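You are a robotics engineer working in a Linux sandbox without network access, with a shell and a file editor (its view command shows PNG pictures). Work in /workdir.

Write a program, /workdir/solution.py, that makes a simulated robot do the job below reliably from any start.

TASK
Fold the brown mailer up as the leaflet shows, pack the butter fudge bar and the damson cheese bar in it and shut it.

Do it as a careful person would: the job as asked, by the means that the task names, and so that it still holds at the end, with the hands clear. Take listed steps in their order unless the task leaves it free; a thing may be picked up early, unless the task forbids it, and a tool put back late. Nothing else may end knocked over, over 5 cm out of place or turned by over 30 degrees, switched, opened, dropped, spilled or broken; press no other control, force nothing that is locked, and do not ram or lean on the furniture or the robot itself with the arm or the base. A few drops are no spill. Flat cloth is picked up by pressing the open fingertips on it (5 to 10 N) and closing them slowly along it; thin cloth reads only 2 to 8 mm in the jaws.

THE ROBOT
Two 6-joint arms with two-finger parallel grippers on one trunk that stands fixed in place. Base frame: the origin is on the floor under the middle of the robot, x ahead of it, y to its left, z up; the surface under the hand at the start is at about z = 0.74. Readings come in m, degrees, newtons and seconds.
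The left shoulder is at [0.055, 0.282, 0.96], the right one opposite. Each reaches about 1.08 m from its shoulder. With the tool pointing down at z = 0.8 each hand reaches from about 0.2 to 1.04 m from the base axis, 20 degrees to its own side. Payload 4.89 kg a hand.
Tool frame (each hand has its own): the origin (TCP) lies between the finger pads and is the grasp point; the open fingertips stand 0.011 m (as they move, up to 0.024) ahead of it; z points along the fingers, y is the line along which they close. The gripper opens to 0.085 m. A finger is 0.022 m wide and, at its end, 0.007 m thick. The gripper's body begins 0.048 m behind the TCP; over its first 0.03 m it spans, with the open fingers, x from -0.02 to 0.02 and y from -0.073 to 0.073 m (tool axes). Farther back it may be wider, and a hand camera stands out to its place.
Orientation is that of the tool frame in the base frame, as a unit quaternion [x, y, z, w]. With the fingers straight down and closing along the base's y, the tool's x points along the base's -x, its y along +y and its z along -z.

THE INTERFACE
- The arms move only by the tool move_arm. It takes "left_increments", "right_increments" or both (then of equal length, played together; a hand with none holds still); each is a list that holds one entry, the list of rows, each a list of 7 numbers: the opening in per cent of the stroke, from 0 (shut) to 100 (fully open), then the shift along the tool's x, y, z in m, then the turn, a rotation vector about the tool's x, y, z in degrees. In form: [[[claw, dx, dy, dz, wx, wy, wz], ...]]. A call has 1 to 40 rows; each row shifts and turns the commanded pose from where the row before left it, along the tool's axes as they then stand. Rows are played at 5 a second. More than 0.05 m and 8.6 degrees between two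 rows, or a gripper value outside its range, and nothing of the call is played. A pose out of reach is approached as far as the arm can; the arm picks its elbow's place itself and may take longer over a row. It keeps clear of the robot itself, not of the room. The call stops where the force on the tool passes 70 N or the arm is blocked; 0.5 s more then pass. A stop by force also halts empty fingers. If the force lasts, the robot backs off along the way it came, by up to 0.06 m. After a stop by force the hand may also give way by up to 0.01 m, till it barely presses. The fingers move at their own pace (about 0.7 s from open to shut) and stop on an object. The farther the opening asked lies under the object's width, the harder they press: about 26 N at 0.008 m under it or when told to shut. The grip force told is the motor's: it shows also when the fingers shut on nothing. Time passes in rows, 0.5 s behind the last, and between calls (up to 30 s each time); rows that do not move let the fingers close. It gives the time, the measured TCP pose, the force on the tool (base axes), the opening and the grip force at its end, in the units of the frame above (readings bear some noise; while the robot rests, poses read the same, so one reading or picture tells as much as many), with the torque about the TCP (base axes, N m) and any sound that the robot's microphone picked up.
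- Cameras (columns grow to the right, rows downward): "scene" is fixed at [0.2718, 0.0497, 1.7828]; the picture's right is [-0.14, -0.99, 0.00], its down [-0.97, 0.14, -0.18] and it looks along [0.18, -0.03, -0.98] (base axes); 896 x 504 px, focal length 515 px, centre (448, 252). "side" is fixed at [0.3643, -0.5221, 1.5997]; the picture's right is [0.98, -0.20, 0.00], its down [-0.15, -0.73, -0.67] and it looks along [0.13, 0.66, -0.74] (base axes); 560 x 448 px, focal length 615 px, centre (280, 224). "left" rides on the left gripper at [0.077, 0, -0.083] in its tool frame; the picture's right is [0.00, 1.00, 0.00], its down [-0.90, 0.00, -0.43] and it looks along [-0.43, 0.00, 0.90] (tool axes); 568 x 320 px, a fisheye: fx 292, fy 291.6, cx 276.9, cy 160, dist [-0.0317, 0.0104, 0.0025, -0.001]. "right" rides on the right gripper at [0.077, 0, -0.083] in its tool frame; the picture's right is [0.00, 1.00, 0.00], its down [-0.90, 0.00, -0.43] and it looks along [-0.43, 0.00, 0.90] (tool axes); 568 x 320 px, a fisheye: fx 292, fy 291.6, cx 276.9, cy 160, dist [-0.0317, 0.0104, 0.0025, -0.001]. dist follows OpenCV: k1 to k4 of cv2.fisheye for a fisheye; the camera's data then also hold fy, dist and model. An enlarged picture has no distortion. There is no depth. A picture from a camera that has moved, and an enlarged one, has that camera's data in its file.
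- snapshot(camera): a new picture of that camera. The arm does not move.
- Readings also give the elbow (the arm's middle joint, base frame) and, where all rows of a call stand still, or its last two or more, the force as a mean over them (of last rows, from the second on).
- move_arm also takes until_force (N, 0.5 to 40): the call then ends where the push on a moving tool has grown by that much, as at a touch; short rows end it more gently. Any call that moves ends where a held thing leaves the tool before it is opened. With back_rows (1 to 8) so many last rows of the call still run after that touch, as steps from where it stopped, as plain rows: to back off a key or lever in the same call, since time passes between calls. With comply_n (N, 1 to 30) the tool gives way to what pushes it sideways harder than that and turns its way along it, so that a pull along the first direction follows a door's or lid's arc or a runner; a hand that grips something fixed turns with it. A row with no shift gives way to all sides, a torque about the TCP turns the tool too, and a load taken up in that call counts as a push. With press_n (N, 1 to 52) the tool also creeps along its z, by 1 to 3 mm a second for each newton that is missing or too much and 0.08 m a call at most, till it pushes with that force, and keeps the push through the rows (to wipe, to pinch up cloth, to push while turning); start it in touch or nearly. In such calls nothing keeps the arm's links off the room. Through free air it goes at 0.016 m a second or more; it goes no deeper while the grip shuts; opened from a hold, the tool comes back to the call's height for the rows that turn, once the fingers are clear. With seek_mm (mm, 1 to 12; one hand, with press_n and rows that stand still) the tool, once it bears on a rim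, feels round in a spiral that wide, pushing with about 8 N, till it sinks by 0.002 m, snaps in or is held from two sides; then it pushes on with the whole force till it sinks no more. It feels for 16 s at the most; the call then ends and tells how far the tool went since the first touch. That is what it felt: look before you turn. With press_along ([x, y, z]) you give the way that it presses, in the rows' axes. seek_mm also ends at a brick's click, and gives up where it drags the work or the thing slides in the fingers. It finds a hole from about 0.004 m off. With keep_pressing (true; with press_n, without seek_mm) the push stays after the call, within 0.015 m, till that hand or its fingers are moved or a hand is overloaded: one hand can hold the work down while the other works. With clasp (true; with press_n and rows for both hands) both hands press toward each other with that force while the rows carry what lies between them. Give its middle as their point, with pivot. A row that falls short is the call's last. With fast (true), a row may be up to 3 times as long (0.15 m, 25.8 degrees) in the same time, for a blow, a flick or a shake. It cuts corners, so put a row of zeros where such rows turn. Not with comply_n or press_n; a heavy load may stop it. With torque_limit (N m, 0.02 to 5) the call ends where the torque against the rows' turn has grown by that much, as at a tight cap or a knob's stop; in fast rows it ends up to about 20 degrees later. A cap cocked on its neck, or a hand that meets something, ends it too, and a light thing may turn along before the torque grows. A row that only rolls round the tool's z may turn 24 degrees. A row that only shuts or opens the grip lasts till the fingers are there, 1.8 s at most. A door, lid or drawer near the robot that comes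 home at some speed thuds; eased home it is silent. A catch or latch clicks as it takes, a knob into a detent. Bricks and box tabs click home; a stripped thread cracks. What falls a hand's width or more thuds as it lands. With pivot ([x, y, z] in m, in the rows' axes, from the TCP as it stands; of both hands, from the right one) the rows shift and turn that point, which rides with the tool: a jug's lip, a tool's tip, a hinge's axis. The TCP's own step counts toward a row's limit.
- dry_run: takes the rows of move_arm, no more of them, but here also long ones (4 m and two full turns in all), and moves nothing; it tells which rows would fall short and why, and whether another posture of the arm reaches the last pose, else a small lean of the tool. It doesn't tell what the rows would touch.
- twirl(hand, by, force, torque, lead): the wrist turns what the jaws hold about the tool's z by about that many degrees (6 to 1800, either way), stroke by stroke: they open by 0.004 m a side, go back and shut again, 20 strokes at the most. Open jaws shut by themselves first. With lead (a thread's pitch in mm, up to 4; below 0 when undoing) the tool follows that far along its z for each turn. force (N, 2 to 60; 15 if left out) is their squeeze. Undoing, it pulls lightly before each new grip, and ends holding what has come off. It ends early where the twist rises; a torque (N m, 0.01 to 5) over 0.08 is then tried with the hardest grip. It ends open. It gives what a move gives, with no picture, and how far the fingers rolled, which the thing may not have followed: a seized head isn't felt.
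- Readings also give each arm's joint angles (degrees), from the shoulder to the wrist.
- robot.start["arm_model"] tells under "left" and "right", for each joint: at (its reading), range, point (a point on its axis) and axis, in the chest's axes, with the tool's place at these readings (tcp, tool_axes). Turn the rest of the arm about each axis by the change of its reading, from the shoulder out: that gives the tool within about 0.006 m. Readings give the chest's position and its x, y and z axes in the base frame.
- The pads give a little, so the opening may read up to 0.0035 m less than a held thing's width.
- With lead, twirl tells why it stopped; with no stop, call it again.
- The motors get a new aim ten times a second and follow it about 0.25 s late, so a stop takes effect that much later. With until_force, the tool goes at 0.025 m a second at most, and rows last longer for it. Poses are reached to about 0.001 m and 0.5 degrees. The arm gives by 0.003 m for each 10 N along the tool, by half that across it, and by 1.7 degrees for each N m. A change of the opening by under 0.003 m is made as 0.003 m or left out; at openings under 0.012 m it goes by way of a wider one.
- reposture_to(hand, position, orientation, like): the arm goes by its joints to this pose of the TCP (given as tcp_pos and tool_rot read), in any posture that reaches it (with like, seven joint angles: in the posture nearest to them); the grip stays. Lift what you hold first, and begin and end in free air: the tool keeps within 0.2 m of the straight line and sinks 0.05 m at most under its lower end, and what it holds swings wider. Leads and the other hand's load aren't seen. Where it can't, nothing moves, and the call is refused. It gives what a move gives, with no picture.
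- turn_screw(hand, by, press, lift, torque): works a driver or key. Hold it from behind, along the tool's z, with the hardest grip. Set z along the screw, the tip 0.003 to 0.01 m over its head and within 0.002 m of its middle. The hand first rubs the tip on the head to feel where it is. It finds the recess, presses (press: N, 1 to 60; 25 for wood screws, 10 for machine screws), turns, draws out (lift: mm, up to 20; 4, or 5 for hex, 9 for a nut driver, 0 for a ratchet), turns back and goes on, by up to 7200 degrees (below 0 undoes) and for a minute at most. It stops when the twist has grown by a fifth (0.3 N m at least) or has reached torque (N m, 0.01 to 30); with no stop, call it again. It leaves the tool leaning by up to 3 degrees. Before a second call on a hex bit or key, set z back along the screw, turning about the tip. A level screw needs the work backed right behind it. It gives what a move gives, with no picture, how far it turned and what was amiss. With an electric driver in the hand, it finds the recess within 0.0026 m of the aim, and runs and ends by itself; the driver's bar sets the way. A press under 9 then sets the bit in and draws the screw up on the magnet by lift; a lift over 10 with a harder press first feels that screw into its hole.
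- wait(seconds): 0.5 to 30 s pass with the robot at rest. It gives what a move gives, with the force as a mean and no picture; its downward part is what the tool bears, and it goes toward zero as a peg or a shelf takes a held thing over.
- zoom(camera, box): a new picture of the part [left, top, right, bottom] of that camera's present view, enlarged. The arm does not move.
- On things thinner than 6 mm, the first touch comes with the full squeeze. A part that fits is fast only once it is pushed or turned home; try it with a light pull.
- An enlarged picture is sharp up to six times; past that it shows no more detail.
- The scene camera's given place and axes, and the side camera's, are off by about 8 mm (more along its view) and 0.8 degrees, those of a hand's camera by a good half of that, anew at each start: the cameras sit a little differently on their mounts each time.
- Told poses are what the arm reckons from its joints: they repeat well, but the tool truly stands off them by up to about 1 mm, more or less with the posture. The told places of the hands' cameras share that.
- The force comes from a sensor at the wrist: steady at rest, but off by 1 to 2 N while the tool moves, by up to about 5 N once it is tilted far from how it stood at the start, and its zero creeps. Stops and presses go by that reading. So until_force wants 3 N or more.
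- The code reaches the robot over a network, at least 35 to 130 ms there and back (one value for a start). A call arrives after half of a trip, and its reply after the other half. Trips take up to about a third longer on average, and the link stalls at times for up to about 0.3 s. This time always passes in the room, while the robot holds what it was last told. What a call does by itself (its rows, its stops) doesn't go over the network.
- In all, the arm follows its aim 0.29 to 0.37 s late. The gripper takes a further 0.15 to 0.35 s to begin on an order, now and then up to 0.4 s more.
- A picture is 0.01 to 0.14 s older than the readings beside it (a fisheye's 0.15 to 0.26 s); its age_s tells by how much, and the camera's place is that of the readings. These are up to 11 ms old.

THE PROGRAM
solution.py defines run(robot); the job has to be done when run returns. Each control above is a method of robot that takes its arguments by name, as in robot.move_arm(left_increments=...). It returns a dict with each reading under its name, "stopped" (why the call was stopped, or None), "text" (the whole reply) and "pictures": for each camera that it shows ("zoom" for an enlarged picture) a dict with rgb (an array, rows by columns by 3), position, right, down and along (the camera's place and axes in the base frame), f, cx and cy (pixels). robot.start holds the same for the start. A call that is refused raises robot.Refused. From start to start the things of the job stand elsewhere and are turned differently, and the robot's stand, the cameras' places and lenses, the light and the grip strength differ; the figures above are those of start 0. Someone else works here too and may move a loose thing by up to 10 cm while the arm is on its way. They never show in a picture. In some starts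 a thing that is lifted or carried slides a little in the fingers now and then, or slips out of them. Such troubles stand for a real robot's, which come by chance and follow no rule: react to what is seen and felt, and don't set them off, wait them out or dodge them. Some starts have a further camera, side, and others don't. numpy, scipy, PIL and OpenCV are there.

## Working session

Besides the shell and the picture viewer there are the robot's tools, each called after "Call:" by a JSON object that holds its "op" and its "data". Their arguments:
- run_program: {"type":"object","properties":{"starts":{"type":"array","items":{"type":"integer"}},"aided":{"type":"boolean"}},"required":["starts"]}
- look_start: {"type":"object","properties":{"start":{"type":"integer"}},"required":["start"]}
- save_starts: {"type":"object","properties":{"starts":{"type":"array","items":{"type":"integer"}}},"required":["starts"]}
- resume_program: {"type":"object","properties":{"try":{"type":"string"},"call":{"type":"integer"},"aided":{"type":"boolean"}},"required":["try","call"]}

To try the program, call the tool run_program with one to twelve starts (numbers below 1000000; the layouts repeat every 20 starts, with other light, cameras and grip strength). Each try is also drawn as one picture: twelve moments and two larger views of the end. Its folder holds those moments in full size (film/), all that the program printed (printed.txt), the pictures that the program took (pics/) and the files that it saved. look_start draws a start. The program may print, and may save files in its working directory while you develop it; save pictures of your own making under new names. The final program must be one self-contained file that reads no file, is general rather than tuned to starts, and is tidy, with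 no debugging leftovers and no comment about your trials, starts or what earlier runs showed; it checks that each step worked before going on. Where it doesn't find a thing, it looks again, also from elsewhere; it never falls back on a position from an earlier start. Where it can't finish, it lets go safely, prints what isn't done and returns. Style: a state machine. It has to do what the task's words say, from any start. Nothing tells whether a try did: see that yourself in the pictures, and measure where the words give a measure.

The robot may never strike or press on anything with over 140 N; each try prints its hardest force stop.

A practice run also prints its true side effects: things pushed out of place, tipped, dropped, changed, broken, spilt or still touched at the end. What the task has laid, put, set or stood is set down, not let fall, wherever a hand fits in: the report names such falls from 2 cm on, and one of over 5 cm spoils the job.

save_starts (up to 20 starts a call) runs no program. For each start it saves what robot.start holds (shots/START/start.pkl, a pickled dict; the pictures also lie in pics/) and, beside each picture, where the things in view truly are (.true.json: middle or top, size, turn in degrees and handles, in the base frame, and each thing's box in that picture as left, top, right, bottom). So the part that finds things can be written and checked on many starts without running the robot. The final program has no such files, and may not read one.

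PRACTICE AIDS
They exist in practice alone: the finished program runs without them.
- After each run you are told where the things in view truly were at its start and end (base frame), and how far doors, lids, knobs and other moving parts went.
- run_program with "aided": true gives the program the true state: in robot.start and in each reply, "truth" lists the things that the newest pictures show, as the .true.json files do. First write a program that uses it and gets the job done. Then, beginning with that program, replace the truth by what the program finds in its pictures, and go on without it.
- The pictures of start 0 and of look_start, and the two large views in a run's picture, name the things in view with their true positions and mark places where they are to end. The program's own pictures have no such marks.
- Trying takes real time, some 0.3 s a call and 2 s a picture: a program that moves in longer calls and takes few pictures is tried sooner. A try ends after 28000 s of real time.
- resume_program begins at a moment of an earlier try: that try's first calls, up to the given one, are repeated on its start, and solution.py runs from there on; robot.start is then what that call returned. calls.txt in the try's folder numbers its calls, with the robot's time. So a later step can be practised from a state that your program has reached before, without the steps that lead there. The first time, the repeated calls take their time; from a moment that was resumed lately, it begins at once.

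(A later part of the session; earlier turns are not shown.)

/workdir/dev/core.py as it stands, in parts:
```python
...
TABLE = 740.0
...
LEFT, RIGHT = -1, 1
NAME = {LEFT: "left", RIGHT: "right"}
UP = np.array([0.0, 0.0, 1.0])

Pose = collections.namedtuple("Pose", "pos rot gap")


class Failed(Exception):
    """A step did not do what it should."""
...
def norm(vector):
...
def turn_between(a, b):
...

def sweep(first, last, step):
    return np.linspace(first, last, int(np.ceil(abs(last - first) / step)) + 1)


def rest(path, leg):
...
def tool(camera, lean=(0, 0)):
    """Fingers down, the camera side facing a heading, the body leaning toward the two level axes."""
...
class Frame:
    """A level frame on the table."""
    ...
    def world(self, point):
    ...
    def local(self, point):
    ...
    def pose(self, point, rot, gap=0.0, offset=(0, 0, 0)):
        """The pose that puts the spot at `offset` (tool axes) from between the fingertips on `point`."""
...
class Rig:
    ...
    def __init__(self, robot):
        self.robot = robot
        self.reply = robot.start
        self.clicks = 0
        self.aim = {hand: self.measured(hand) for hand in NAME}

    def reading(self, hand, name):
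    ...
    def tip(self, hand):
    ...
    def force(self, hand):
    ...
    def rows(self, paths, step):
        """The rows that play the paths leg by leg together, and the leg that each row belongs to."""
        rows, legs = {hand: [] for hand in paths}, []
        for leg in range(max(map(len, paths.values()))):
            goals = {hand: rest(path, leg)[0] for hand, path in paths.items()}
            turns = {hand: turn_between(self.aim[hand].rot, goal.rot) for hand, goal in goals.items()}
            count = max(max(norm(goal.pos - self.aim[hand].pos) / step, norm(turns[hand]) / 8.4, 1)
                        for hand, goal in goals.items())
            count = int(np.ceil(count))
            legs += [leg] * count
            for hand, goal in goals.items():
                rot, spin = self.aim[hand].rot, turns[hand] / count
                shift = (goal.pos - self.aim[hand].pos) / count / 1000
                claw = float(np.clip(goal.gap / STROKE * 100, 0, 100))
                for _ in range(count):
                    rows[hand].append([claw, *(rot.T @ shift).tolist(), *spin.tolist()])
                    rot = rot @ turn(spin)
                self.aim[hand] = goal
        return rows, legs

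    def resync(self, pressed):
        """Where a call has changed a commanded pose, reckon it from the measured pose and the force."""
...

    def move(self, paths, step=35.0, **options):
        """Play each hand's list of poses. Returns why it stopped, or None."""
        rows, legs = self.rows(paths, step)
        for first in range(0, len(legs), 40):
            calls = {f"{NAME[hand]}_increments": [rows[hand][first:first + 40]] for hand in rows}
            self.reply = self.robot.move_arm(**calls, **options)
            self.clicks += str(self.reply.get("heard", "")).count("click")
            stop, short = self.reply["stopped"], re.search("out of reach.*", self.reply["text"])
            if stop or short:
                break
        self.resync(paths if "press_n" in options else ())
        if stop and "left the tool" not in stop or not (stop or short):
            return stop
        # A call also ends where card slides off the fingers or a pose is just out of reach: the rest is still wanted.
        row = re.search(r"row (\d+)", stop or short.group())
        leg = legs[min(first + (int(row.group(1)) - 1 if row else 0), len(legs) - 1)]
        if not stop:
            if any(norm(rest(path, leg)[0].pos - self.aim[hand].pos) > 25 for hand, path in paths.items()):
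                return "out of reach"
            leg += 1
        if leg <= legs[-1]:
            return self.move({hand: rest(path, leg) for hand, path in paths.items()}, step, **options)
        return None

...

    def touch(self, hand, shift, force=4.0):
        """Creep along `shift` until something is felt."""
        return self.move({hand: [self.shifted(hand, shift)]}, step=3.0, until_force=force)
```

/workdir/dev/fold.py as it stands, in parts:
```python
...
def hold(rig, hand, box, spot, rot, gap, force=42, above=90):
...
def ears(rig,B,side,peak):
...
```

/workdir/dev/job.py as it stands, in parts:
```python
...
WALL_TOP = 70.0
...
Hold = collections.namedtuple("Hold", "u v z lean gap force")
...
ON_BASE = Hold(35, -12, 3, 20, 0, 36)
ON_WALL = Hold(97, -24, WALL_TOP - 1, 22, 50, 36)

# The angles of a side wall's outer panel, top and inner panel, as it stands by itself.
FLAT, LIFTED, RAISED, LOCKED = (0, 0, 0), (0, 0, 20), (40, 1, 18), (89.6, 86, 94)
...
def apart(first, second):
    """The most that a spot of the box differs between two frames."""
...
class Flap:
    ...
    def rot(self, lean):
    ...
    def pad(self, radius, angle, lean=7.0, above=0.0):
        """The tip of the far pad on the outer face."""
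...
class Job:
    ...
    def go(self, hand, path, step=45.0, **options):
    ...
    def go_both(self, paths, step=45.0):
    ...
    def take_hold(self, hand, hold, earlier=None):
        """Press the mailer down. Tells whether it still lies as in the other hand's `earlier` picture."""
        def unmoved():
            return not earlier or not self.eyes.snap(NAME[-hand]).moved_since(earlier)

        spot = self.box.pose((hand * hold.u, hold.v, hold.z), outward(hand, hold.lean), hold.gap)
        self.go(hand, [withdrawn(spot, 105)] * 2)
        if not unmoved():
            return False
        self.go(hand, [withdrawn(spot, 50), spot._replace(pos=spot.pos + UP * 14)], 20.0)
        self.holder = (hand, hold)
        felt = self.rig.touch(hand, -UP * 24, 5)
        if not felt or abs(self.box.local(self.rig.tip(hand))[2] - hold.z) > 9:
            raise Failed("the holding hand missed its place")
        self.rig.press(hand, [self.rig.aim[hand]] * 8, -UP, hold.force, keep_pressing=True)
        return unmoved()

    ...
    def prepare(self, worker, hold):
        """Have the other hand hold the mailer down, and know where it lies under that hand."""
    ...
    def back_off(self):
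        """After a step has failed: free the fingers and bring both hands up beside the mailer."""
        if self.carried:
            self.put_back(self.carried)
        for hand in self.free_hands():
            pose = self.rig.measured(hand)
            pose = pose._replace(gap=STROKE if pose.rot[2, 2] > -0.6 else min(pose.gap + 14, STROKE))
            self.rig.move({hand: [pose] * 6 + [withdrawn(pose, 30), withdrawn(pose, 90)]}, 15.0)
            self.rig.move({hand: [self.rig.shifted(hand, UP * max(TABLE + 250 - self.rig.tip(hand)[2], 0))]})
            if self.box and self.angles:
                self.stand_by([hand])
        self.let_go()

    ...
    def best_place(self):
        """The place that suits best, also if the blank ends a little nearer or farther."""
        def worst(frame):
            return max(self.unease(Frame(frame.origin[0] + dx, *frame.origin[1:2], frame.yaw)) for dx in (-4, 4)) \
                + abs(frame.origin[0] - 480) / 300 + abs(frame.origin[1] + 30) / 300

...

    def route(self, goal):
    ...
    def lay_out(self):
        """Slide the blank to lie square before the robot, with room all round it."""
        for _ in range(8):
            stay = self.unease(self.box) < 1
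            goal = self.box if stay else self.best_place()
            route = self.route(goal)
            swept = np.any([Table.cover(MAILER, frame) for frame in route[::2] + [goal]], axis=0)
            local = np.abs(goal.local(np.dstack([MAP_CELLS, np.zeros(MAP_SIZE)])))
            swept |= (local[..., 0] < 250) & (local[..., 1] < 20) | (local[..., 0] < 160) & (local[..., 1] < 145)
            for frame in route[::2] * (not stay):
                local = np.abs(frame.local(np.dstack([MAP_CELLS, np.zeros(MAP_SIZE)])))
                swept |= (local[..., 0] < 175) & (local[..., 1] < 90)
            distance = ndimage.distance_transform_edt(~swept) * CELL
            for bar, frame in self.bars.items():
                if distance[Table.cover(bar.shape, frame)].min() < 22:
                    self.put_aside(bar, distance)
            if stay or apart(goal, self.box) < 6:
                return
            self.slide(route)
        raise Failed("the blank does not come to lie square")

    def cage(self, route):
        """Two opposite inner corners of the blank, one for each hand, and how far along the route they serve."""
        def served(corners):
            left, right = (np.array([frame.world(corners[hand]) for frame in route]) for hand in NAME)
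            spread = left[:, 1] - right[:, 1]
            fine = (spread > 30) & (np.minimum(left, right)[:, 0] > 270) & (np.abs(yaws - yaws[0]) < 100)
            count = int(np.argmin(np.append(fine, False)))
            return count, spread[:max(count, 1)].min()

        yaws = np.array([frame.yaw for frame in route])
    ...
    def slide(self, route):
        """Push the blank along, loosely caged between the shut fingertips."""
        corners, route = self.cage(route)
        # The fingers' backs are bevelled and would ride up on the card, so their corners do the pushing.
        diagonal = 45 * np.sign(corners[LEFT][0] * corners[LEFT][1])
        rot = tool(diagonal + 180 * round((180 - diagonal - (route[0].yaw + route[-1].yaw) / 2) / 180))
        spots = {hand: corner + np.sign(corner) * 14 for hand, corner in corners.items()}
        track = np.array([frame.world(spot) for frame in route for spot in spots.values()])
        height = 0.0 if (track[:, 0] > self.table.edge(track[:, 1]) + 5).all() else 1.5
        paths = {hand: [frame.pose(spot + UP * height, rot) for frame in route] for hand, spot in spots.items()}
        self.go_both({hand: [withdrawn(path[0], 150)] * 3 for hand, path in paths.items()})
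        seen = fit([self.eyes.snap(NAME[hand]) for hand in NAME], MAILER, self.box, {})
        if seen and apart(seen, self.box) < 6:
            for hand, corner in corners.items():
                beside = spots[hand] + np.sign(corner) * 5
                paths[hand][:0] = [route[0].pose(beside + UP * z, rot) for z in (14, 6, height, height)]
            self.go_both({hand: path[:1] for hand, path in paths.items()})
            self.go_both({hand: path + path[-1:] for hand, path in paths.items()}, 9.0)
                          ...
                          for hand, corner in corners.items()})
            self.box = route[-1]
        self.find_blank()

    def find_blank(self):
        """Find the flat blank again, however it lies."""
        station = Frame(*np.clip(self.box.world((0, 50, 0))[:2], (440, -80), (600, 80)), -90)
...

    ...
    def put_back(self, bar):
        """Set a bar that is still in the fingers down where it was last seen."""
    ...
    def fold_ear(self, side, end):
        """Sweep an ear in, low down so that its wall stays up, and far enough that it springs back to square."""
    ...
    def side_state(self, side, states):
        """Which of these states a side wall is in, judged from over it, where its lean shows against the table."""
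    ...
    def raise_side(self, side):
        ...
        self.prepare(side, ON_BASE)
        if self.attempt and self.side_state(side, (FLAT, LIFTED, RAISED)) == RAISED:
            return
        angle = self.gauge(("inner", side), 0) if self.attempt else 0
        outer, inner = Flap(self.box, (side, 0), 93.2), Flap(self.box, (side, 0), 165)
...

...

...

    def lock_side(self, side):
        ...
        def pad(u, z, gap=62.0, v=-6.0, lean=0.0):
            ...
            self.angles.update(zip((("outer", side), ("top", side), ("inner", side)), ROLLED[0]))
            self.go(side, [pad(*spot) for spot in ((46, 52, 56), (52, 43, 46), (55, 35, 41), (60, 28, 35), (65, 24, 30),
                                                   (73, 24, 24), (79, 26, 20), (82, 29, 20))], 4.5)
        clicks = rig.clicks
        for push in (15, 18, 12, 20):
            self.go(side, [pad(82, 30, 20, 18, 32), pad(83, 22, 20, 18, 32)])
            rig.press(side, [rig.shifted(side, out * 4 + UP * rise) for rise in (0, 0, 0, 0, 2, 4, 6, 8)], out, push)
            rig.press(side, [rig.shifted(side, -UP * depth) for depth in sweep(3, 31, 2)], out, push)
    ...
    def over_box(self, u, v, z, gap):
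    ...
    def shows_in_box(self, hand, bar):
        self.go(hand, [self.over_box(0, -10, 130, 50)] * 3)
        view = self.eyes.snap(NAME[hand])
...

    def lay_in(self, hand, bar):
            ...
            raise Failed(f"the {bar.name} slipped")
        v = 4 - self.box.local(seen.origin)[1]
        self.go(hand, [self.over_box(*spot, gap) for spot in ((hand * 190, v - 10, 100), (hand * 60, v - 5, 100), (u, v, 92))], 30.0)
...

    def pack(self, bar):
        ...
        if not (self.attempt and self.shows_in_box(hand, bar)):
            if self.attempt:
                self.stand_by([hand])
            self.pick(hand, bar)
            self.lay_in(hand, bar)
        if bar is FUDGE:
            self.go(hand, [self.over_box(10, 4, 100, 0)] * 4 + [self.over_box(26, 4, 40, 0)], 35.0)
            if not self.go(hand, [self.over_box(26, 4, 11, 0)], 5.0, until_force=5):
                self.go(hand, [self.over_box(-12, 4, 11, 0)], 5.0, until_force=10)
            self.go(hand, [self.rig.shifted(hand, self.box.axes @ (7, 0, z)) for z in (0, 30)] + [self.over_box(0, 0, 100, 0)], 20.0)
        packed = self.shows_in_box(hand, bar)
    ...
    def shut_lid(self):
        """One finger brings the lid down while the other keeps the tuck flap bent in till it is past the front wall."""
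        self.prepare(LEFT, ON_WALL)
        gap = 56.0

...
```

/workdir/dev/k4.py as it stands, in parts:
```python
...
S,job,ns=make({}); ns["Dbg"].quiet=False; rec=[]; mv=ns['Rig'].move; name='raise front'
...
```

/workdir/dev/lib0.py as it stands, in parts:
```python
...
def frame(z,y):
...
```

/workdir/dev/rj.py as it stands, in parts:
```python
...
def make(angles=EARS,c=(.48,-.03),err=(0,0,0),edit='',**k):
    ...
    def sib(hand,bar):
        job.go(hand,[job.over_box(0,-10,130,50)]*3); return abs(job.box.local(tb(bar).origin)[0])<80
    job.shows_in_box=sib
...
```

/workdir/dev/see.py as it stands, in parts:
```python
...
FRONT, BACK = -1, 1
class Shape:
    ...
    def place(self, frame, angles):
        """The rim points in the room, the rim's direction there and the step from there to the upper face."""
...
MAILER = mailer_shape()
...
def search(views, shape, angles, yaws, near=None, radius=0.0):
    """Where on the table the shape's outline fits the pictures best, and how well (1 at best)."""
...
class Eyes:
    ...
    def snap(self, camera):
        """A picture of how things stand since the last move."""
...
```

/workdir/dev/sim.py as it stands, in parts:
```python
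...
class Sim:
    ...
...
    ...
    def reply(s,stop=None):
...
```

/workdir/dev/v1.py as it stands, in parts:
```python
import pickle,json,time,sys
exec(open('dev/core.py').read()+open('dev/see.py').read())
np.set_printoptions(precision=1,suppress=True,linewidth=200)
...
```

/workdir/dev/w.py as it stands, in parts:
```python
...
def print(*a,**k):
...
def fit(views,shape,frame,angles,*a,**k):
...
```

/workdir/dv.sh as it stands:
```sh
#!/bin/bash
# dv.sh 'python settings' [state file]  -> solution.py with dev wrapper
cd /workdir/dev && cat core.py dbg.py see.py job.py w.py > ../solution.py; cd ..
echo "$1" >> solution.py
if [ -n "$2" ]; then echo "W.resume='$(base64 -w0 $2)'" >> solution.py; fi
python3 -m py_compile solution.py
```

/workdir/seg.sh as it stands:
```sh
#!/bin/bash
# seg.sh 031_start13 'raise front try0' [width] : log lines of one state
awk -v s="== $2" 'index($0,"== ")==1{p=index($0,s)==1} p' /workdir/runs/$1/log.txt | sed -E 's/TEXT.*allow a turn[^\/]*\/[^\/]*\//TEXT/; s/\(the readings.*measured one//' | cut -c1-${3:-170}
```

```bash
cd /workdir && cat dev/k3.py; sed -n 120,178p dev/sim.py | cut -c1-230; G='s/BW[0-9]+ FW[0-9]+ //; s/[LR](BE|FE|IW|OW|WT)[0-9]+ //g; s/ TF[0-9]+//'; ./seg.sh 034_start5 'pack fudge try0' 200 | sed -E "$G" | cut -c1-110 | tail -14;  ./seg.sh 034_start5 'pack damson try0' 200 | sed -E "$G" | cut -c1-110 | tail -13
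```

```text
from rj import *
from multiprocessing import Pool
ST={'R':((40,86),(0,15),(18,47)),'A':((52,90),(38,70),(74,135)),'B':((50,90),(54,94),(34,70)),'C':((36,90),(50,94),(51,100)),'D':((46,90),(8,25),(55,105))}
def one(a):
    st,top,stiff,eu=a
    S,job,ns=make({**EARS,**dict(zip([(p,1) for p in('outer','top','inner')],ST[st]))},each={'top':top},stiff=stiff,err=(eu,0,0)); ns['Dbg'].quiet=True; S.rec=False
    log=[]; mv=ns['Rig'].move; job.attempt=int(st!='R')
    def m(s,p,*a,**k):
        r=mv(s,p,*a,**k); th=[np.degrees(S.d.qpos[S.qa[S.names.index('right '+n)]]) for n in('outer wall','wall top','inner wall')]; F=job.box.axes.T@s.force(1)
        if sum(th)>150 and 1 in p and job.holder: log.append(f"{th[1]:.0f}/{th[2]:.0f}s{sum(th):.0f}"+(f"F{F[0]:.0f},{F[2]:.0f}" if abs(F).max()>4 else ''))
        return r
    ns['Rig'].move=m
    try: job.lock_side(1)
    except ns['Failed'] as e: log.append(str(e))
    return f"{a} {'OK' if job.rig.clicks else '--'} slid{(S.pose('base')[0][1]+.03)*-1000:.0f} "+' '.join(log)
if __name__=='__main__':
    for l in Pool(2).imap(one,eval(sys.argv[1])): print(l[:230])
                if abs(o-s.lo[h])>.2:
                    s.lo[h]=o; pin,p2,el=link(o); s.__dict__[h+'tz']=(pin[1]+44)/1000; pv=np.array([13.2,-77.5])
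                    for sg,nn in((1,'a'),(-1,'b')):
                        for kk,A,Bb in(('l',pv,pv+(pin-pv)*.63),('m',pv+(pin-pv)*.66,pin+(pin-pv)*.05),('f',pin,p2),('c',p2,el),('d',np.array([30.6,-83.5]),el)):
                            g=m.geom(f'{h}_{kk}{nn}'); c=(A+Bb)/2000; g.pos=[0,sg*c[0],c[1]]; a=-np.arctan2(sg*(Bb-A)[0],(Bb-A)[1]); g.quat=[np.cos(a/2),np.sin(a/2),0,0]
                d.ctrl[4*k:4*k+4]=[s.o[h]/2000,s.__dict__[h+'tz']]*2
            th=np.degrees(d.qpos[s.qa]); s.peak=np.maximum(s.peak,np.abs(th)); y=s.peak-s.setf*(s.peak-15); tq=s.stiff*s.L*(.11+.16*np.exp(-(s.peak-15)/60)); tf=.017*s.stiff*s.L; m.dof_frictionloss[m.jnt_dofadr[s.ji]]=tf
            k=(tq-2*tf)/np.radians(y); y=np.degrees((tq-tf)/k); rest=s.rest=np.clip(s.rest,th-y,th+y); rest=rest.copy()
            for sd in('left','right'):
                j=[s.names.index(f'{sd} {x}') for x in('outer wall','wall top','inner wall')]
                if th[j].sum()>268 and th[j[0]]>85 and th[j[1]]>79 and sd not in s.lock: s.lock[sd]=j; s.heard='click, click'
            for j in s.lock.values(): rest[j]=90;k[j]=3
            m.qpos_spring[s.qa]=np.radians(rest); m.jnt_stiffness[s.ji]=k
            mujoco.mj_step(m,d,5)
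        f=np.zeros(6)
        for i in range(d.ncon):
            c=d.contact[i]; a,b=sorted(m.geom(x).name for x in c.geom)
            hand=lambda x:x.split('_')[0] in s.H and x.count('_')==1
            if hand(a) or hand(b):
                mujoco.mj_contactForce(m,d,i,f); key=a+'|'+b
                if f[0]>.05: s.hits[key]=max(s.hits.get(key,0),f[0])
        for h in s.H:
            A=s.arm[h]; A.ik(*s.pose(h)); over=np.maximum(A.rng[:,0]-A.q,A.q-A.rng[:,1])
            if over.max()>-.05: s.hits[f'!limit {h} j{over.argmax()}']=np.degrees(A.q[over.argmax()])
            if abs(np.sin(A.q[4]))<.25: s.hits[f'!singular {h}']=np.degrees(A.q[4])
        cl,cr=s.arm['left'].caps(),s.arm['right'].caps()
        gap=min(segd(a,b,c,e)-r-q for a,b,r in cl[4:] for c,e,q in cr[4:])
        if gap<.03: s.hits['!arms']=min(s.hits.get('!arms',99),gap*1000)
        if np.linalg.norm(s.pose('left')[0]-s.pose('right')[0])<.3:
            gl=[[i for i in range(m.ngeom) if m.geom(i).name.startswith(h+'_') and m.geom(i).name.count('_')==1] for h in s.H] if not hasattr(s,'gl') else s.gl; s.gl=gl
            gap=min(mujoco.mj_geomDistance(m,d,a,b,.03,None) for a in gl[0] for b in gl[1])
            if gap<.015: s.hits['!hands']=min(s.hits.get('!hands',99),gap*1000)
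        low=min(min(a[2],b[2])-r for a,b,r in cl[4:]+cr[4:])
        if low<.77: s.hits['!low']=low
        if s.rec: s.frames.append(s.state())
    def state(s): return (s.d.time,s.d.geom_xpos.copy(),s.d.geom_xmat.copy(),s.arm['left'].caps()[5:]+s.arm['right'].caps()[5:])
    def move_arm(s,left_increments=None,right_increments=None,until_force=None,press_n=None,press_along=None,keep_pressing=False):
        rows={h:r[0] for h,r in(('left',left_increments),('right',right_increments)) if r}; stop=None; F0=dict(s.F)
        for h in rows:
            s.keep[h]=keep_pressing; s.creep.pop(h,None)
            if press_n: s.creep[h]=(s.cmd[h][1]@np.array(press_along if press_along is not None else (0,0,1.)),press_n)
        n=len(next(iter(rows.values()))); assert 1<=n<=40
        for i in range(n):
            tg={}
            for h,r in rows.items():
                r=np.array(r[i]); assert np.linalg.norm(r[1:4])<=.05 and np.linalg.norm(r[4:])<=8.6 and 0<=r[0]<=100,r
                p,R=s.cmd[h]; tg[h]=(p+R@r[1:4],R@Rot.from_rotvec(np.radians(r[4:])).as_matrix()); s.gq.append((s.d.time+s.glag-.2,h,r[0]))
            if until_force:
                s0=dict(s.cmd); k=max(4,int(max(np.linalg.norm(tg[h][0]-s0[h][0]) for h in tg)/.00125))
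                for j in range(k):
                    s.run(.05,{h:(s0[h][0]+(tg[h][0]-s0[h][0])*(j+1)/k,s0[h][1]@cv2.Rodrigues(cv2.Rodrigues(s0[h][1].T@tg[h][1])[0]*(j+1)/k)[0]) for h in tg})
                    if any(np.linalg.norm(s.F[h]-F0[h])>until_force for h in tg): stop='touch'; break
            else: s.run(.2,tg)
            if max(np.linalg.norm(s.F[h]) for h in s.H)>70: stop='force'
            if stop:
                for h in s.H:
                    if h in tg or not s.keep.get(h): s.cmd[h]=s.pose(h)
                break
        s.run(.3);s.run(.3); s.creep={h:c for h,c in s.creep.items() if s.keep.get(h)}; s.run(.1); return s.reply(stop)
516s l(-216,-1,23) F-1.0,1.1,-1.5 o46 [rF34] | FW89 @0,1,2 y-0 
  fit#255 b n1 moved 4.4 err 4.7,-1.7,0.3
520s l(-15,7,92) F-2.0,-1.6,-0.4 o46 [rF36] | @0,1,2 y-0 b(-15,10,88 y-0) 
522s l(-15,8,71) F-0.1,1.0,-1.1 o46 [rF36] STOP touch | @0,1,2 y-0 b(-16,10,67 y-0) 
Could not pack the butter fudge bar: the butter fudge bar met something on its way down.
525s l(-215,-0,101) o46 [rF36] | @0,1,2 y-0 
527s l(-215,-0,23) o46 [rF36] | FW89 @0,1,2 y-0 
528s l(-214,-1,14) o46 [rF36] STOP touch | FW89 @0,2,2 y-0 
530s l(-215,-0,17) o56 [rF36] | FW89 @0,2,2 y-0 
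534s l(-215,-24,108) F-0.9,1.0,-0.3 o70 [rF36] | @0,2,2 y-0 
536s l(-215,-24,250) o70 [rF36] | @0,2,2 y-0 
539s l(-255,-9,216) F1.1,-0.4,1.2 o85 [rF36] | @0,2,2 y-0 
542s r(136,-23,168) o49 | @0,2,1 y-0 
542s r(136,-23,168) o49 | @0,2,1 y-0 
  fit#314 d n1 moved 0.9 err -0.5,0.1,0.5
620s [lF34] r(227,201,33) F-0.8,-1.8,0.1 o80 | @0,1,2 y-0 b(-48,6,13 y1) 
621s [lF34] r(226,200,8) F-0.6,-1.4,-0.4 o80 | @0,1,2 y-0 b(-48,6,13 y1) 
624s [lF34] r(226,201,7) F-0.3,-1.5,-0.8 o46 | @0,1,2 y-0 b(-48,6,13 y1) 
625s [lF34] r(227,201,23) F-0.3,-1.4,-1.7 o46 | @0,1,2 y-0 b(-48,6,13 y1) 
629s [lF38] r(215,0,22) F-0.4,-1.2,-0.8 o42 | FW90 @0,1,2 y-0 b(-48,6,13 y1) 
629s [lF38] r(215,0,22) F-0.4,-1.2,-0.8 o42 | FW90 @0,1,2 y-0 b(-48,6,13 y1) 
Could not pack the damson cheese bar: the damson cheese bar slipped.
633s [lF38] r(214,-23,111) F-0.0,-1.4,-0.7 o56 | @0,1,2 y-0 b(-48,6,13 y1) 
634s [lF38] r(214,-24,250) F-0.4,-2.0,-0.6 o56 | @0,1,2 y-0 b(-48,6,13 y1) 
638s [lF38] r(255,-9,215) F-0.2,-1.7,-0.4 o85 | @0,1,2 y-0 b(-48,6,13 y1) 
640s l(-135,-23,168) F0.6,0.4,1.6 o49 | @0,1,1 y-0 b(-48,6,13 y1) 
640s l(-135,-23,168) F0.6,0.4,1.6 o49 | @0,1,1 y-0 b(-48,6,13 y1) 
```

```bash
cd /workdir && python3 - <<'EOF'
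def sub(path, old, new):
    s=open(path).read(); assert s.count(old)==1,(path,old,s.count(old)); open(path,'w').write(s.replace(old,new))
C='dev/core.py'; J='dev/job.py'
sub(C,'''def sweep(''','''def wrist_turn(a, b):
    """The turn from a to b that the wrist can make: the camera never passes the side away from the robot."""
    spin = turn_between(a, b)
    first, last = (np.degrees(np.arctan2(-rot[1, 0], -rot[0, 0])) for rot in (a, b))
    return spin * (1 - 360 / norm(spin)) if abs(last - first) > 180 and norm(spin) > 90 else spin


def sweep(''')
sub(C,'turns = {hand: turn_between(self.aim','turns = {hand: wrist_turn(self.aim')
s=open(C).read()
a=s.index('    def move(self'); b=s.index('    def touch(')
s=s[:a]+'''    def play(self, paths, step, **options):
        """Play the paths till a call ends early. Gives why it did and on which leg, or None twice."""
        rows, legs = self.rows(paths, step)
        for first in range(0, len(legs), 40):
            calls = {f"{NAME[hand]}_increments": [rows[hand][first:first + 40]] for hand in rows}
            self.reply = self.robot.move_arm(**calls, **options)
            self.clicks += str(self.reply.get("heard", "")).count("click")
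            short = re.search("out of reach.*", self.reply["text"])
            stop = self.reply["stopped"] or short and short.group()
            if stop:
                row = re.search(r"row (\\d+)", stop)
                return stop, legs[min(first + (int(row.group(1)) - 1 if row else 0), len(legs) - 1)]
        return None, None

    def move(self, paths, step=35.0, **options):
        """Play each hand's list of poses. Gives why it had to stop, or None.

        It carries on where card slides off the fingers, a pose is just out of reach or the holding hand is jolted.
        """
        if self.hold and self.hold[0] in paths:
            self.hold = None
        for _ in range(8):
            stop, leg = self.play(paths, step, **options)
            self.resync(paths if "press_n" in options else ())
            jolted = self.renew_hold()
            if not stop:
                return None
            if "out of reach" in stop:
                if any(norm(rest(path, leg)[0].pos - self.aim[hand].pos) > 25 for hand, path in paths.items()):
                    return stop
                leg += 1
            elif "left the tool" not in stop and not (jolted and f"{NAME[self.hold[0]]} hand" in stop):
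                return stop
            if leg == max(map(len, paths.values())):
                return None
            paths = {hand: rest(path, leg) for hand, path in paths.items()}
        return stop

    def press(self, hand, path, direction, force, **options):
        """Play the path while the hand pushes along `direction` with this force."""
        along = (self.aim[hand].rot.T @ direction).tolist()
        return self.move({hand: path}, press_n=float(force), press_along=along, **options)

    def hold_down(self, hand, force):
        """Press down, and keep on till this hand is moved."""
        self.press(hand, [self.aim[hand]] * 8, -UP, force, keep_pressing=True)
        self.hold = (hand, force)

    def renew_hold(self):
        """A jolt makes the holding hand give way: press again. Tells whether that was needed."""
        if not self.hold or self.force(self.hold[0])[2] > 0.4 * self.hold[1]:
            return False
        self.hold_down(*self.hold)
        return True

'''+s[b:]
s=s.replace("        self.clicks = 0\n","        self.clicks = 0\n        self.hold = None\n")
open(C,'w').write(s)
sub(J,'self.rig.press(hand, [self.rig.aim[hand]] * 8, -UP, hold.force, keep_pressing=True)','self.rig.hold_down(hand, hold.force)')
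sub(J,'''            self.go(side, [pad(*spot) for spot in ((46, 52, 56), (52, 43, 46), (55, 35, 41), (60, 28, 35), (65, 24, 30),
                                                   (73, 24, 24), (79, 26, 20), (82, 29, 20))], 4.5)
''','''            # The outer pad keeps the wall from falling back, without ever striking it against the ears.
            self.go(side, [pad(u, np.interp(u, [46, 52, 55, 60, 65, 73, 82], [52, 43, 35, 28, 24, 24, 27]), max(98.5 - u, 20))
                           for u in sweep(46, 82, 3)], 4.5)
''')
sub(J,'''        for push in (15, 18, 12, 20):''','''        for push, lift in ((15, 0), (18, 0), (14, 6), (20, 3)):''')
sub(J,'''out * 4 + UP * rise) for rise in (0, 0, 0, 0, 2, 4, 6, 8)]''','''out * 4 + UP * lift * share) for share in (0, 0, 0, 0, 0.4, 0.7, 1)]''')
EOF
cd dev && time python3 k3.py "[('R',t,s,e) for t,s in((1,1),(.7,1),(1.3,1),(.8,1.35)) for e in(-1.5,1.5)]+[('A',1,1,0),('B',1,1,0)]"
```

```text
('R', 1, 1, -1.5) OK slid1 10/100s193 38/131s259F-6,-4 47/127s264 55/125s270F-15,-0 91/90s270F-15,52 90/90s270 90/90s270
('R', 1, 1, 1.5) OK slid1 10/101s194 44/129s263F-6,-5 52/125s267 55/124s270F-15,1 91/90s270F-15,52 90/90s270 90/90s270
('R', 0.7, 1, -1.5) OK slid1 72/38s189 81/87s257F-10,-4 81/88s257F-12,12 78/91s259F-15,9 77/94s260F-15,56 72/101s262F-6,-2 71/110s270F-18,-2 91/90s270F-18,51 90/90s270 90/90s270
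('R', 0.7, 1, 1.5) OK slid2 72/38s189 75/95s260F-12,-4 75/97s261F-13,11 73/100s262F-15,7 73/102s264F-15,57 68/108s266F-5,-2 71/110s270F-18,-2 91/90s270F-18,52 90/90s270 90/90s270
('R', 1.3, 1, -1.5) OK slid0 8/102s193 35/133s258F-8,-4 44/129s263 53/126s270F-15,0 91/90s270F-15,52 90/90s270 90/90s270
('R', 1.3, 1, 1.5) OK slid0 8/103s194 40/132s262F-8,-5 49/127s266 53/126s270F-15,1 91/90s270F-15,52 90/90s270 90/90s270
('R', 0.8, 1.35, -1.5) OK slid1 14/96s193 38/131s259F-7,-4 47/126s264 55/124s270F-15,-0 91/90s270F-15,52 90/90s270 90/90s270
('R', 0.8, 1.35, 1.5) OK slid0 14/97s194 44/129s263F-6,-5 52/125s267 56/124s270F-15,1 91/90s270F-15,52 90/90s270 90/90s270
('A', 1, 1, 0) OK slid1 38/74s164 38/74s164 38/74s200 53/121s264 58/119s267 60/120s270F-15,0 91/90s270F-15,52 90/90s270 90/90s270
('B', 1, 1, 0) OK slid3 67/41s197 79/90s258F-12,-4 78/92s259F-13,12 76/95s260F-15,8 76/97s262F-15,57 70/103s263F-7,-3 71/110s270F-18,-2 91/90s270F-18,52 90/90s270 90/90s270
real	0m29.867s
user	0m57.241s
sys	0m0.188s
```

```bash
cd /workdir && python3 - <<'EOF'
def sub(path, old, new):
    s=open(path).read(); assert s.count(old)==1,(path,old,s.count(old)); open(path,'w').write(s.replace(old,new))
C='dev/core.py'; J='dev/job.py'
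sub(C,'''        self.hold = (hand, force)
''','''        self.hold = Grip(hand, force, self.tip(hand)[2])
''')
sub(C,'''        if not self.hold or self.force(self.hold[0])[2] > 0.4 * self.hold[1]:
            return False
        self.hold_down(*self.hold)
        return True
''','''        if not self.hold:
            return False
        hand, force, height = self.hold
        if self.tip(hand)[2] < height - 7:
            self.hold = None
            raise Failed("the holding hand slipped off")
        if self.force(hand)[2] > 0.4 * force:
            return False
        self.hold_down(hand, force)
        return True
''')
sub(C,'if self.hold and self.hold[0] in paths','if self.hold and self.hold.hand in paths')
sub(C,'NAME[self.hold[0]]','NAME[self.hold.hand]')
sub(C,'''"pos rot gap")
''','''"pos rot gap")
Grip = collections.namedtuple("Grip", "hand force height")
''')
sub(J,'''        if self.carried:
            self.put_back(self.carried)
''','''        self.rig.hold = None
        if self.carried:
            self.put_back(self.carried)
''')
sub(J,'''        def worst(frame):
            return max(self.unease(Frame(frame.origin[0] + dx, *frame.origin[1:2], frame.yaw)) for dx in (-4, 4)) \\
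                + abs(frame.origin[0] - 480) / 300 + abs(frame.origin[1] + 30) / 300

        return min((Frame(x, y, -90) for x in range(330, 570, 4) for y in (-50, -30, -10)), key=worst)
''','''        xs, ys = np.arange(330, 570, 4), (-50, -30, -10)
        unease = np.array([[self.unease(Frame(x, y, -90)) for x in xs] for y in ys])
        cost = unease + ndimage.uniform_filter1d(unease, 7, axis=1) + np.abs(xs - 480) / 300
        row, column = np.unravel_index(cost.argmin(), cost.shape)
        return Frame(xs[column], ys[row], -90)
''')
sub(J,'''        for _ in range(8):
            stay = self.unease(self.box) < 1
            goal = self.box if stay else self.best_place()
            route = self.route(goal)
''','''        place = self.best_place()
        for number in range(8):
            stay = self.unease(self.box) < (1 if number < 4 else self.unease(place) + 2 * number)
            way = place.origin - self.box.origin
            # The blank has some play between the fingers, so they go a little farther.
            goal = self.box if stay else Frame(*(place.origin + 3 * way / max(norm(way), 1))[:2], place.yaw)
            route = self.route(goal)
''')
sub(J,'if stay or apart(goal, self.box) < 6:','if stay:')
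sub(J,'''            return count, spread[:max(count, 1)].min()
''','''            return count, (yaws[-1] - yaws[0]) * corners[RIGHT][0] * -corners[RIGHT][1] > 0, spread[:max(count, 1)].min()
''')
sub(J,'''        diagonal = 45 * np.sign(corners[LEFT][0] * corners[LEFT][1])
        rot = tool(diagonal + 180 * round((180 - diagonal - (route[0].yaw + route[-1].yaw) / 2) / 180))
''','''        rot = tool(45 + 90 * round((135 - (route[0].yaw + route[-1].yaw) / 2) / 90))
''')
s=open(J).read()
a=s.index('        track = np.array([frame.world(spot)'); b=s.index('            self.box = route[-1]')
s=s[:a]+'''
        def fingers(frame, z, slack):
            return {hand: frame.pose(spot + np.sign(spot) * slack + UP * z[hand], rot) for hand, spot in spots.items()}

        def go(stations, step):
            self.go_both({hand: [station[hand] for station in stations] for hand in NAME}, step)

        go([fingers(route[0], dict.fromkeys(NAME, 150), 0)] * 3, 45.0)
        seen = fit([self.eyes.snap(NAME[hand]) for hand in NAME], MAILER, self.box, {})
        if seen and apart(seen, self.box) < 6:
            go([fingers(route[0], dict.fromkeys(NAME, z), 5) for z in (16, 7)], 45.0)
            low = {hand: self.feel_table(hand) + 0.9 for hand in NAME}
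            go([fingers(route[0], low, 5)] + [fingers(frame, low, 0) for frame in route + route[-1:]], 9.0)
            go([fingers(route[-1], dict.fromkeys(NAME, z), 3) for z in (3, 12, 100)], 45.0)
'''+s[b:]
s=s.replace('''    def find_blank(self):''','''    def feel_table(self, hand):
        """The height that the fingertips read on the table top, where it is under them."""
        felt = self.rig.touch(hand, -UP * 11, 3)
        return min(self.rig.tip(hand)[2] - TABLE, 1.2) if felt else 0.5

    def find_blank(self):''')
open(J,'w').write(s)
sub(J,'''        if self.attempt and self.side_state(side, (FLAT, LIFTED, RAISED)) == RAISED:
            return
        angle''','''        if self.attempt:
            if self.side_state(side, (FLAT, LIFTED, RAISED)) == RAISED:
                return
            for end in (BACK, FRONT):
                self.fold_ear(side, end)
        angle''')
sub(J,'v = 4 - self.box.local(seen.origin)[1]','v = 1.5 - self.box.local(seen.origin)[1]')
EOF
sed -n '/def cage/,/def feel_table/p' dev/job.py; G='s/BW[0-9]+ FW[0-9]+ //; s/L(BE|FE|IW|OW|WT)[0-9]+ //g; s/ TF[0-9]+//'; ./seg.sh 034_start0 'raise right try1' 200 | sed -E "$G" | cut -c1-100 | sed -n '8,20p'
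```

```text
    def cage(self, route):
        """Two opposite inner corners of the blank, one for each hand, and how far along the route they serve."""
        def served(corners):
            left, right = (np.array([frame.world(corners[hand]) for frame in route]) for hand in NAME)
            spread = left[:, 1] - right[:, 1]
            fine = (spread > 30) & (np.minimum(left, right)[:, 0] > 270) & (np.abs(yaws - yaws[0]) < 100)
            count = int(np.argmin(np.append(fine, False)))
            return count, (yaws[-1] - yaws[0]) * corners[RIGHT][0] * -corners[RIGHT][1] > 0, spread[:max(count, 1)].min()

        yaws = np.array([frame.yaw for frame in route])
        corners = max(({hand: np.array([hand * u * 145, hand * v * 60.5, 0]) for hand in NAME}
                       for u in (1, -1) for v in (1, -1)), key=served)
        return corners, route[:max(served(corners)[0], 2)]

    def slide(self, route):
        """Push the blank along, loosely caged between the shut fingertips."""
        corners, route = self.cage(route)
        # The fingers' backs are bevelled and would ride up on the card, so their corners do the pushing.
        rot = tool(45 + 90 * round((135 - (route[0].yaw + route[-1].yaw) / 2) / 90))
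        spots = {hand: corner + np.sign(corner) * 14 for hand, corner in corners.items()}

        def fingers(frame, z, slack):
            return {hand: frame.pose(spot + np.sign(spot) * slack + UP * z[hand], rot) for hand, spot in spots.items()}

        def go(stations, step):
            self.go_both({hand: [station[hand] for station in stations] for hand in NAME}, step)

        go([fingers(route[0], dict.fromkeys(NAME, 150), 0)] * 3, 45.0)
        seen = fit([self.eyes.snap(NAME[hand]) for hand in NAME], MAILER, self.box, {})
        if seen and apart(seen, self.box) < 6:
            go([fingers(route[0], dict.fromkeys(NAME, z), 5) for z in (16, 7)], 45.0)
            low = {hand: self.feel_table(hand) + 0.9 for hand in NAME}
            go([fingers(route[0], low, 5)] + [fingers(frame, low, 0) for frame in route + route[-1:]], 9.0)
            go([fingers(route[-1], dict.fromkeys(NAME, z), 3) for z in (3, 12, 100)], 45.0)
            self.box = route[-1]
        self.find_blank()

    def feel_table(self, hand):
414s [lF34] r(150,-6,191) o85 | RBE66 RFE40 @-2,0,1 y0 
  side 1 0/0/0 true 0/-2old/17old
418s [lF34] r(255,-11,215) F-2.5,0.1,0.8 o85 | RBE66 RFE40 @-2,0,1 y0 
  gauge ('inner', 1) 18 true 17.0(old10)
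422s [lF35] r(215,-0,9) o40 | RBE66 RFE40 RIW17 @-2,0,1 y0 
428s [lF34] r(39,-1,114) F-1.0,-0.1,0.9 o40 | RBE66 RFE40 @-2,0,1 y0 
431s [lF34] r(229,-1,176) F-1.9,-0.1,0.0 o40 | RBE66 RFE40 @-2,0,1 y0 
433s [lF34] r(150,-6,190) o85 | RBE66 RFE40 @-2,0,1 y0 
  side 1 0/0/0 true 0old/-2old/17old
Could not raise the right wall: the side wall did not come up.
437s [lF34] r(169,-7,279) F-1.0,0.9,-0.3 o85 | RBE66 RFE40 @-2,0,1 y0 
438s [lF34] r(169,-8,279) o85 | RBE66 RFE40 @-2,0,1 y0 
441s [lF34] r(254,-10,216) F-2.0,0.0,0.8 o85 | RBE66 RFE40 @-2,0,1 y0 
```

```bash
cd /workdir; cd dev && timeout 500 python3 k4.py > /tmp/k4.out 2>&1; grep -E "FAIL|Error|Traceback" /tmp/k4.out | cut -c1-200; tail -2 /tmp/k4.out | cut -c1-200; cd .. && ./dv.sh "W.moves=True" && python3 - <<'EOF'
import sys,pickle,zlib,numpy as np
ns={}; exec(open('dev/core.py').read()+open('dev/see.py').read()+open('dev/job.py').read(),ns)
for s in (0,1,3,4,8,13,15,19,9,16):
    d=pickle.loads(zlib.decompress(open(f'runs/034_start{s}/state_0010_lay_out.pk','rb').read()))
    j=ns['Job'].__new__(ns['Job']); j.table=ns['Table'].__new__(ns['Table']); j.table.__dict__.update({k:v.astype(float) for k,v in d['_table'].items()}); j.box=ns['Frame'](*d['_box'])
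    p=j.best_place(); r=j.route(p); c,rr=j.cage(r)
    print(s,p.origin[:2],[round(j.unease(ns['Frame'](p.origin[0]+dx,p.origin[1],-90)),1) for dx in(-10,-5,0,5,10)],len(r),len(rr),c[1][:2])
EOF
```

```text
FAIL pack fudge the holding hand slipped off BW86 FW86 LBE90 LFE90 LIW90 LOW90 LWT90 RBE91 RFE91 RIW90 ROW90 RWT90 @-4,0,2 y-0 b(-51,1,13 y-0)
FAIL fold tuck the holding hand slipped off BW87 FW86 LBE91 LFE91 LIW90 LOW90 LWT90 L5 RBE90 RFE90 RIW90 ROW90 RWT90 @4,1,2 y0 b(-45,1,13 y0) d(20,2,13 y1)
FAIL fold tuck the holding hand slipped off BW87 FW86 LBE90 LFE90 LIW90 LOW90 LWT90 RBE90 RFE90 RIW90 ROW90 RWT90 TF39 @6,0,1 y0 b(-44,0,13 y0) d(21,2,13 y1)
BW87 FW86 LBE90 LFE90 LIW90 LOW90 LWT90 RBE90 RFE90 RIW90 ROW90 RWT90 TF39 @6,0,1 y0 b(-44,0,13 y0) d(21,2,13 y1)
1138
0 [414. -30.] [np.float64(0.7), np.float64(0.7), np.float64(0.7), np.float64(0.6), np.float64(0.6)] 7 7 [145.  -60.5]
1 [474. -30.] [np.float64(0.2), np.float64(0.2), np.float64(0.1), np.float64(0.1), np.float64(0.1)] 18 18 [145.  -60.5]
3 [462. -30.] [np.float64(0.3), np.float64(0.3), np.float64(0.2), np.float64(0.2), np.float64(0.2)] 11 11 [145.   60.5]
4 [498. -30.] [np.float64(0.0), np.float64(0.0), np.float64(0.1), np.float64(0.1), np.float64(0.2)] 14 14 [145.  -60.5]
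8 [474. -30.] [np.float64(0.2), np.float64(0.2), np.float64(0.1), np.float64(0.1), np.float64(0.1)] 23 23 [145.  -60.5]
13 [394. -50.] [np.float64(0.9), np.float64(0.9), np.float64(0.8), np.float64(0.8), np.float64(0.7)] 6 6 [145.  -60.5]
15 [442. -30.] [np.float64(0.5), np.float64(0.5), np.float64(0.4), np.float64(0.4), np.float64(4.3)] 9 9 [145.  -60.5]
19 [498. -30.] [np.float64(0.0), np.float64(0.0), np.float64(0.1), np.float64(0.1), np.float64(0.2)] 19 7 [-145.   -60.5]
9 [454. -30.] [np.float64(0.4), np.float64(0.4), np.float64(0.3), np.float64(0.3), np.float64(0.2)] 7 7 [145.  -60.5]
16 [442. -30.] [np.float64(0.5), np.float64(0.5), np.float64(0.4), np.float64(0.4), np.float64(0.3)] 12 12 [145.   60.5]
```

```bash
cd /workdir && python3 - <<'EOF'
def sub(path, old, new):
    s=open(path).read(); assert s.count(old)==1,(path,old,s.count(old)); open(path,'w').write(s.replace(old,new))
J='dev/job.py'
sub(J,'''ON_WALL = Hold(97, -24, WALL_TOP - 1, 22, 50, 36)
''','''ON_WALL = Hold(91, -24, WALL_TOP + 1, 20, 50, 36)
BESIDE_LID = Hold(97, -24, WALL_TOP - 1, 22, 50, 36)
''')
sub(J,'''        self.prepare(LEFT, ON_WALL)
        gap = 56.0''','''        self.prepare(LEFT, BESIDE_LID)
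        gap = 56.0''')
EOF
cd dev && timeout 500 python3 k4.py > /tmp/k4.out 2>&1; grep -E "FAIL|Error|Traceback" /tmp/k4.out | cut -c1-200; tail -2 /tmp/k4.out | cut -c1-200; awk '/lock right [0-9]+;/{p=1} p' /tmp/k4.out | grep -oE '![a-z]+=[-0-9]+' | sort | uniq -c | head; cd .. && ./dv.sh "W.moves=True"
```

```text
shut 555; BW91 FW86 LBE90 LFE90 LIW90 LLW93 LOW90 LWT90 L91 RBE90 RFE90 RIW90 RLW94 ROW90 RWT90 TF89 @0,0,1 y0 b(-48,1,13 y0) d(16,1,13 y-0)
1247
      5 !hands=0
      1 !hands=13
```

```bash
cd /workdir && grep -E '!hands' /tmp/k4.out | sed -E 's/BW[0-9]+ FW[0-9]+ //; s/[LR](BE|FE|IW|OW|WT)[0-9]+ //g; s/ TF[0-9]+//; s/!limit [a-z]+ j.=[-0-9]+//g' | cut -c1-200
```

```text
390s l(26,4,40) [rF36] | @-1,0,1 y-0 b(-15,2,13 y-0) !hands=0
392s l(26,4,11) [rF36] | @-1,0,1 y-0 b(-15,2,13 y-0) !hands=0
395s l(-12,4,11) [rF36] | @-1,0,1 y-0 b(-49,1,13 y0) !hands=0 bar0|left_backa=4
396s l(-0,0,100) [rF36] | @-1,0,1 y-0 b(-49,1,13 y-0) !hands=13
398s l(0,-10,130) o50 [rF36] | @-1,0,1 y-0 b(-49,1,13 y-0) !hands=0
438s [lF36] r(-0,-10,130) o50 | @1,0,1 y0 b(-48,1,13 y0) d(17,2,13 y0) !hands=0
```

```bash
cd /workdir && python3 - <<'EOF'
def sub(path, old, new):
    s=open(path).read(); assert s.count(old)==1,(path,old,s.count(old)); open(path,'w').write(s.replace(old,new))
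J='dev/job.py'
sub(J,'Hold(91, -24, WALL_TOP + 1, 20, 50, 36)','Hold(93, -24, WALL_TOP + 1, 22, 50, 36)')
sub(J,'[self.over_box(10, 4, 100, 0)] * 4 + [self.over_box(26, 4, 40, 0)]','[self.over_box(-5, 2, 100, 0)] * 4 + [self.over_box(0, 2, 45, 0), self.over_box(26, 2, 33, 0)]')
sub(J,'self.over_box(26, 4, 11, 0)','self.over_box(26, 2, 11, 0)')
sub(J,'self.over_box(-12, 4, 11, 0)','self.over_box(-12, 2, 11, 0)')
sub(J,'self.over_box(0, -10, 130, 50)','self.over_box(hand * 12, -10, 130, 50)')
sub(J,'[self.over_box(0, 0, 100, 0)]','[self.over_box(-8, 0, 100, 0)]')
sub('dev/rj.py','job.over_box(0,-10,130,50)','job.over_box(hand*12,-10,130,50)')
EOF
cd dev && timeout 500 python3 k4.py > /tmp/k4.out 2>&1; grep -E "FAIL|Error|Traceback" /tmp/k4.out | cut -c1-200; tail -2 /tmp/k4.out | cut -c1-200;grep -E '!hands' /tmp/k4.out | sed -E 's/BW[0-9]+ FW[0-9]+ //; s/[LR](BE|FE|IW|OW|WT)[0-9]+ //g; s/ TF[0-9]+//; s/!limit [a-z]+ j.=[-0-9]+//g' | cut -c1-200; cd .. && ./dv.sh "W.moves=True"
```

```text
shut 556; BW91 FW86 LBE90 LFE90 LIW90 LLW93 LOW90 LWT90 L91 RBE90 RFE90 RIW90 RLW94 ROW90 RWT90 TF89 @0,0,1 y0 b(-48,1,13 y0) d(16,1,13 y-0)
1248
385s l(-15,1,10) o48 [rF36] STOP touch | @-1,0,1 y-0 b(-15,2,13 y-0) !hands=0
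391s l(26,2,33) [rF36] | @-1,0,1 y-0 b(-15,2,13 y-0) !hands=13
392s l(26,2,11) [rF36] | @-1,0,1 y-0 b(-15,2,13 y-0) !hands=0
395s l(-12,2,11) [rF36] | @-1,0,1 y-0 b(-49,1,13 y-0) !hands=0 bar0|left_backa=1
```

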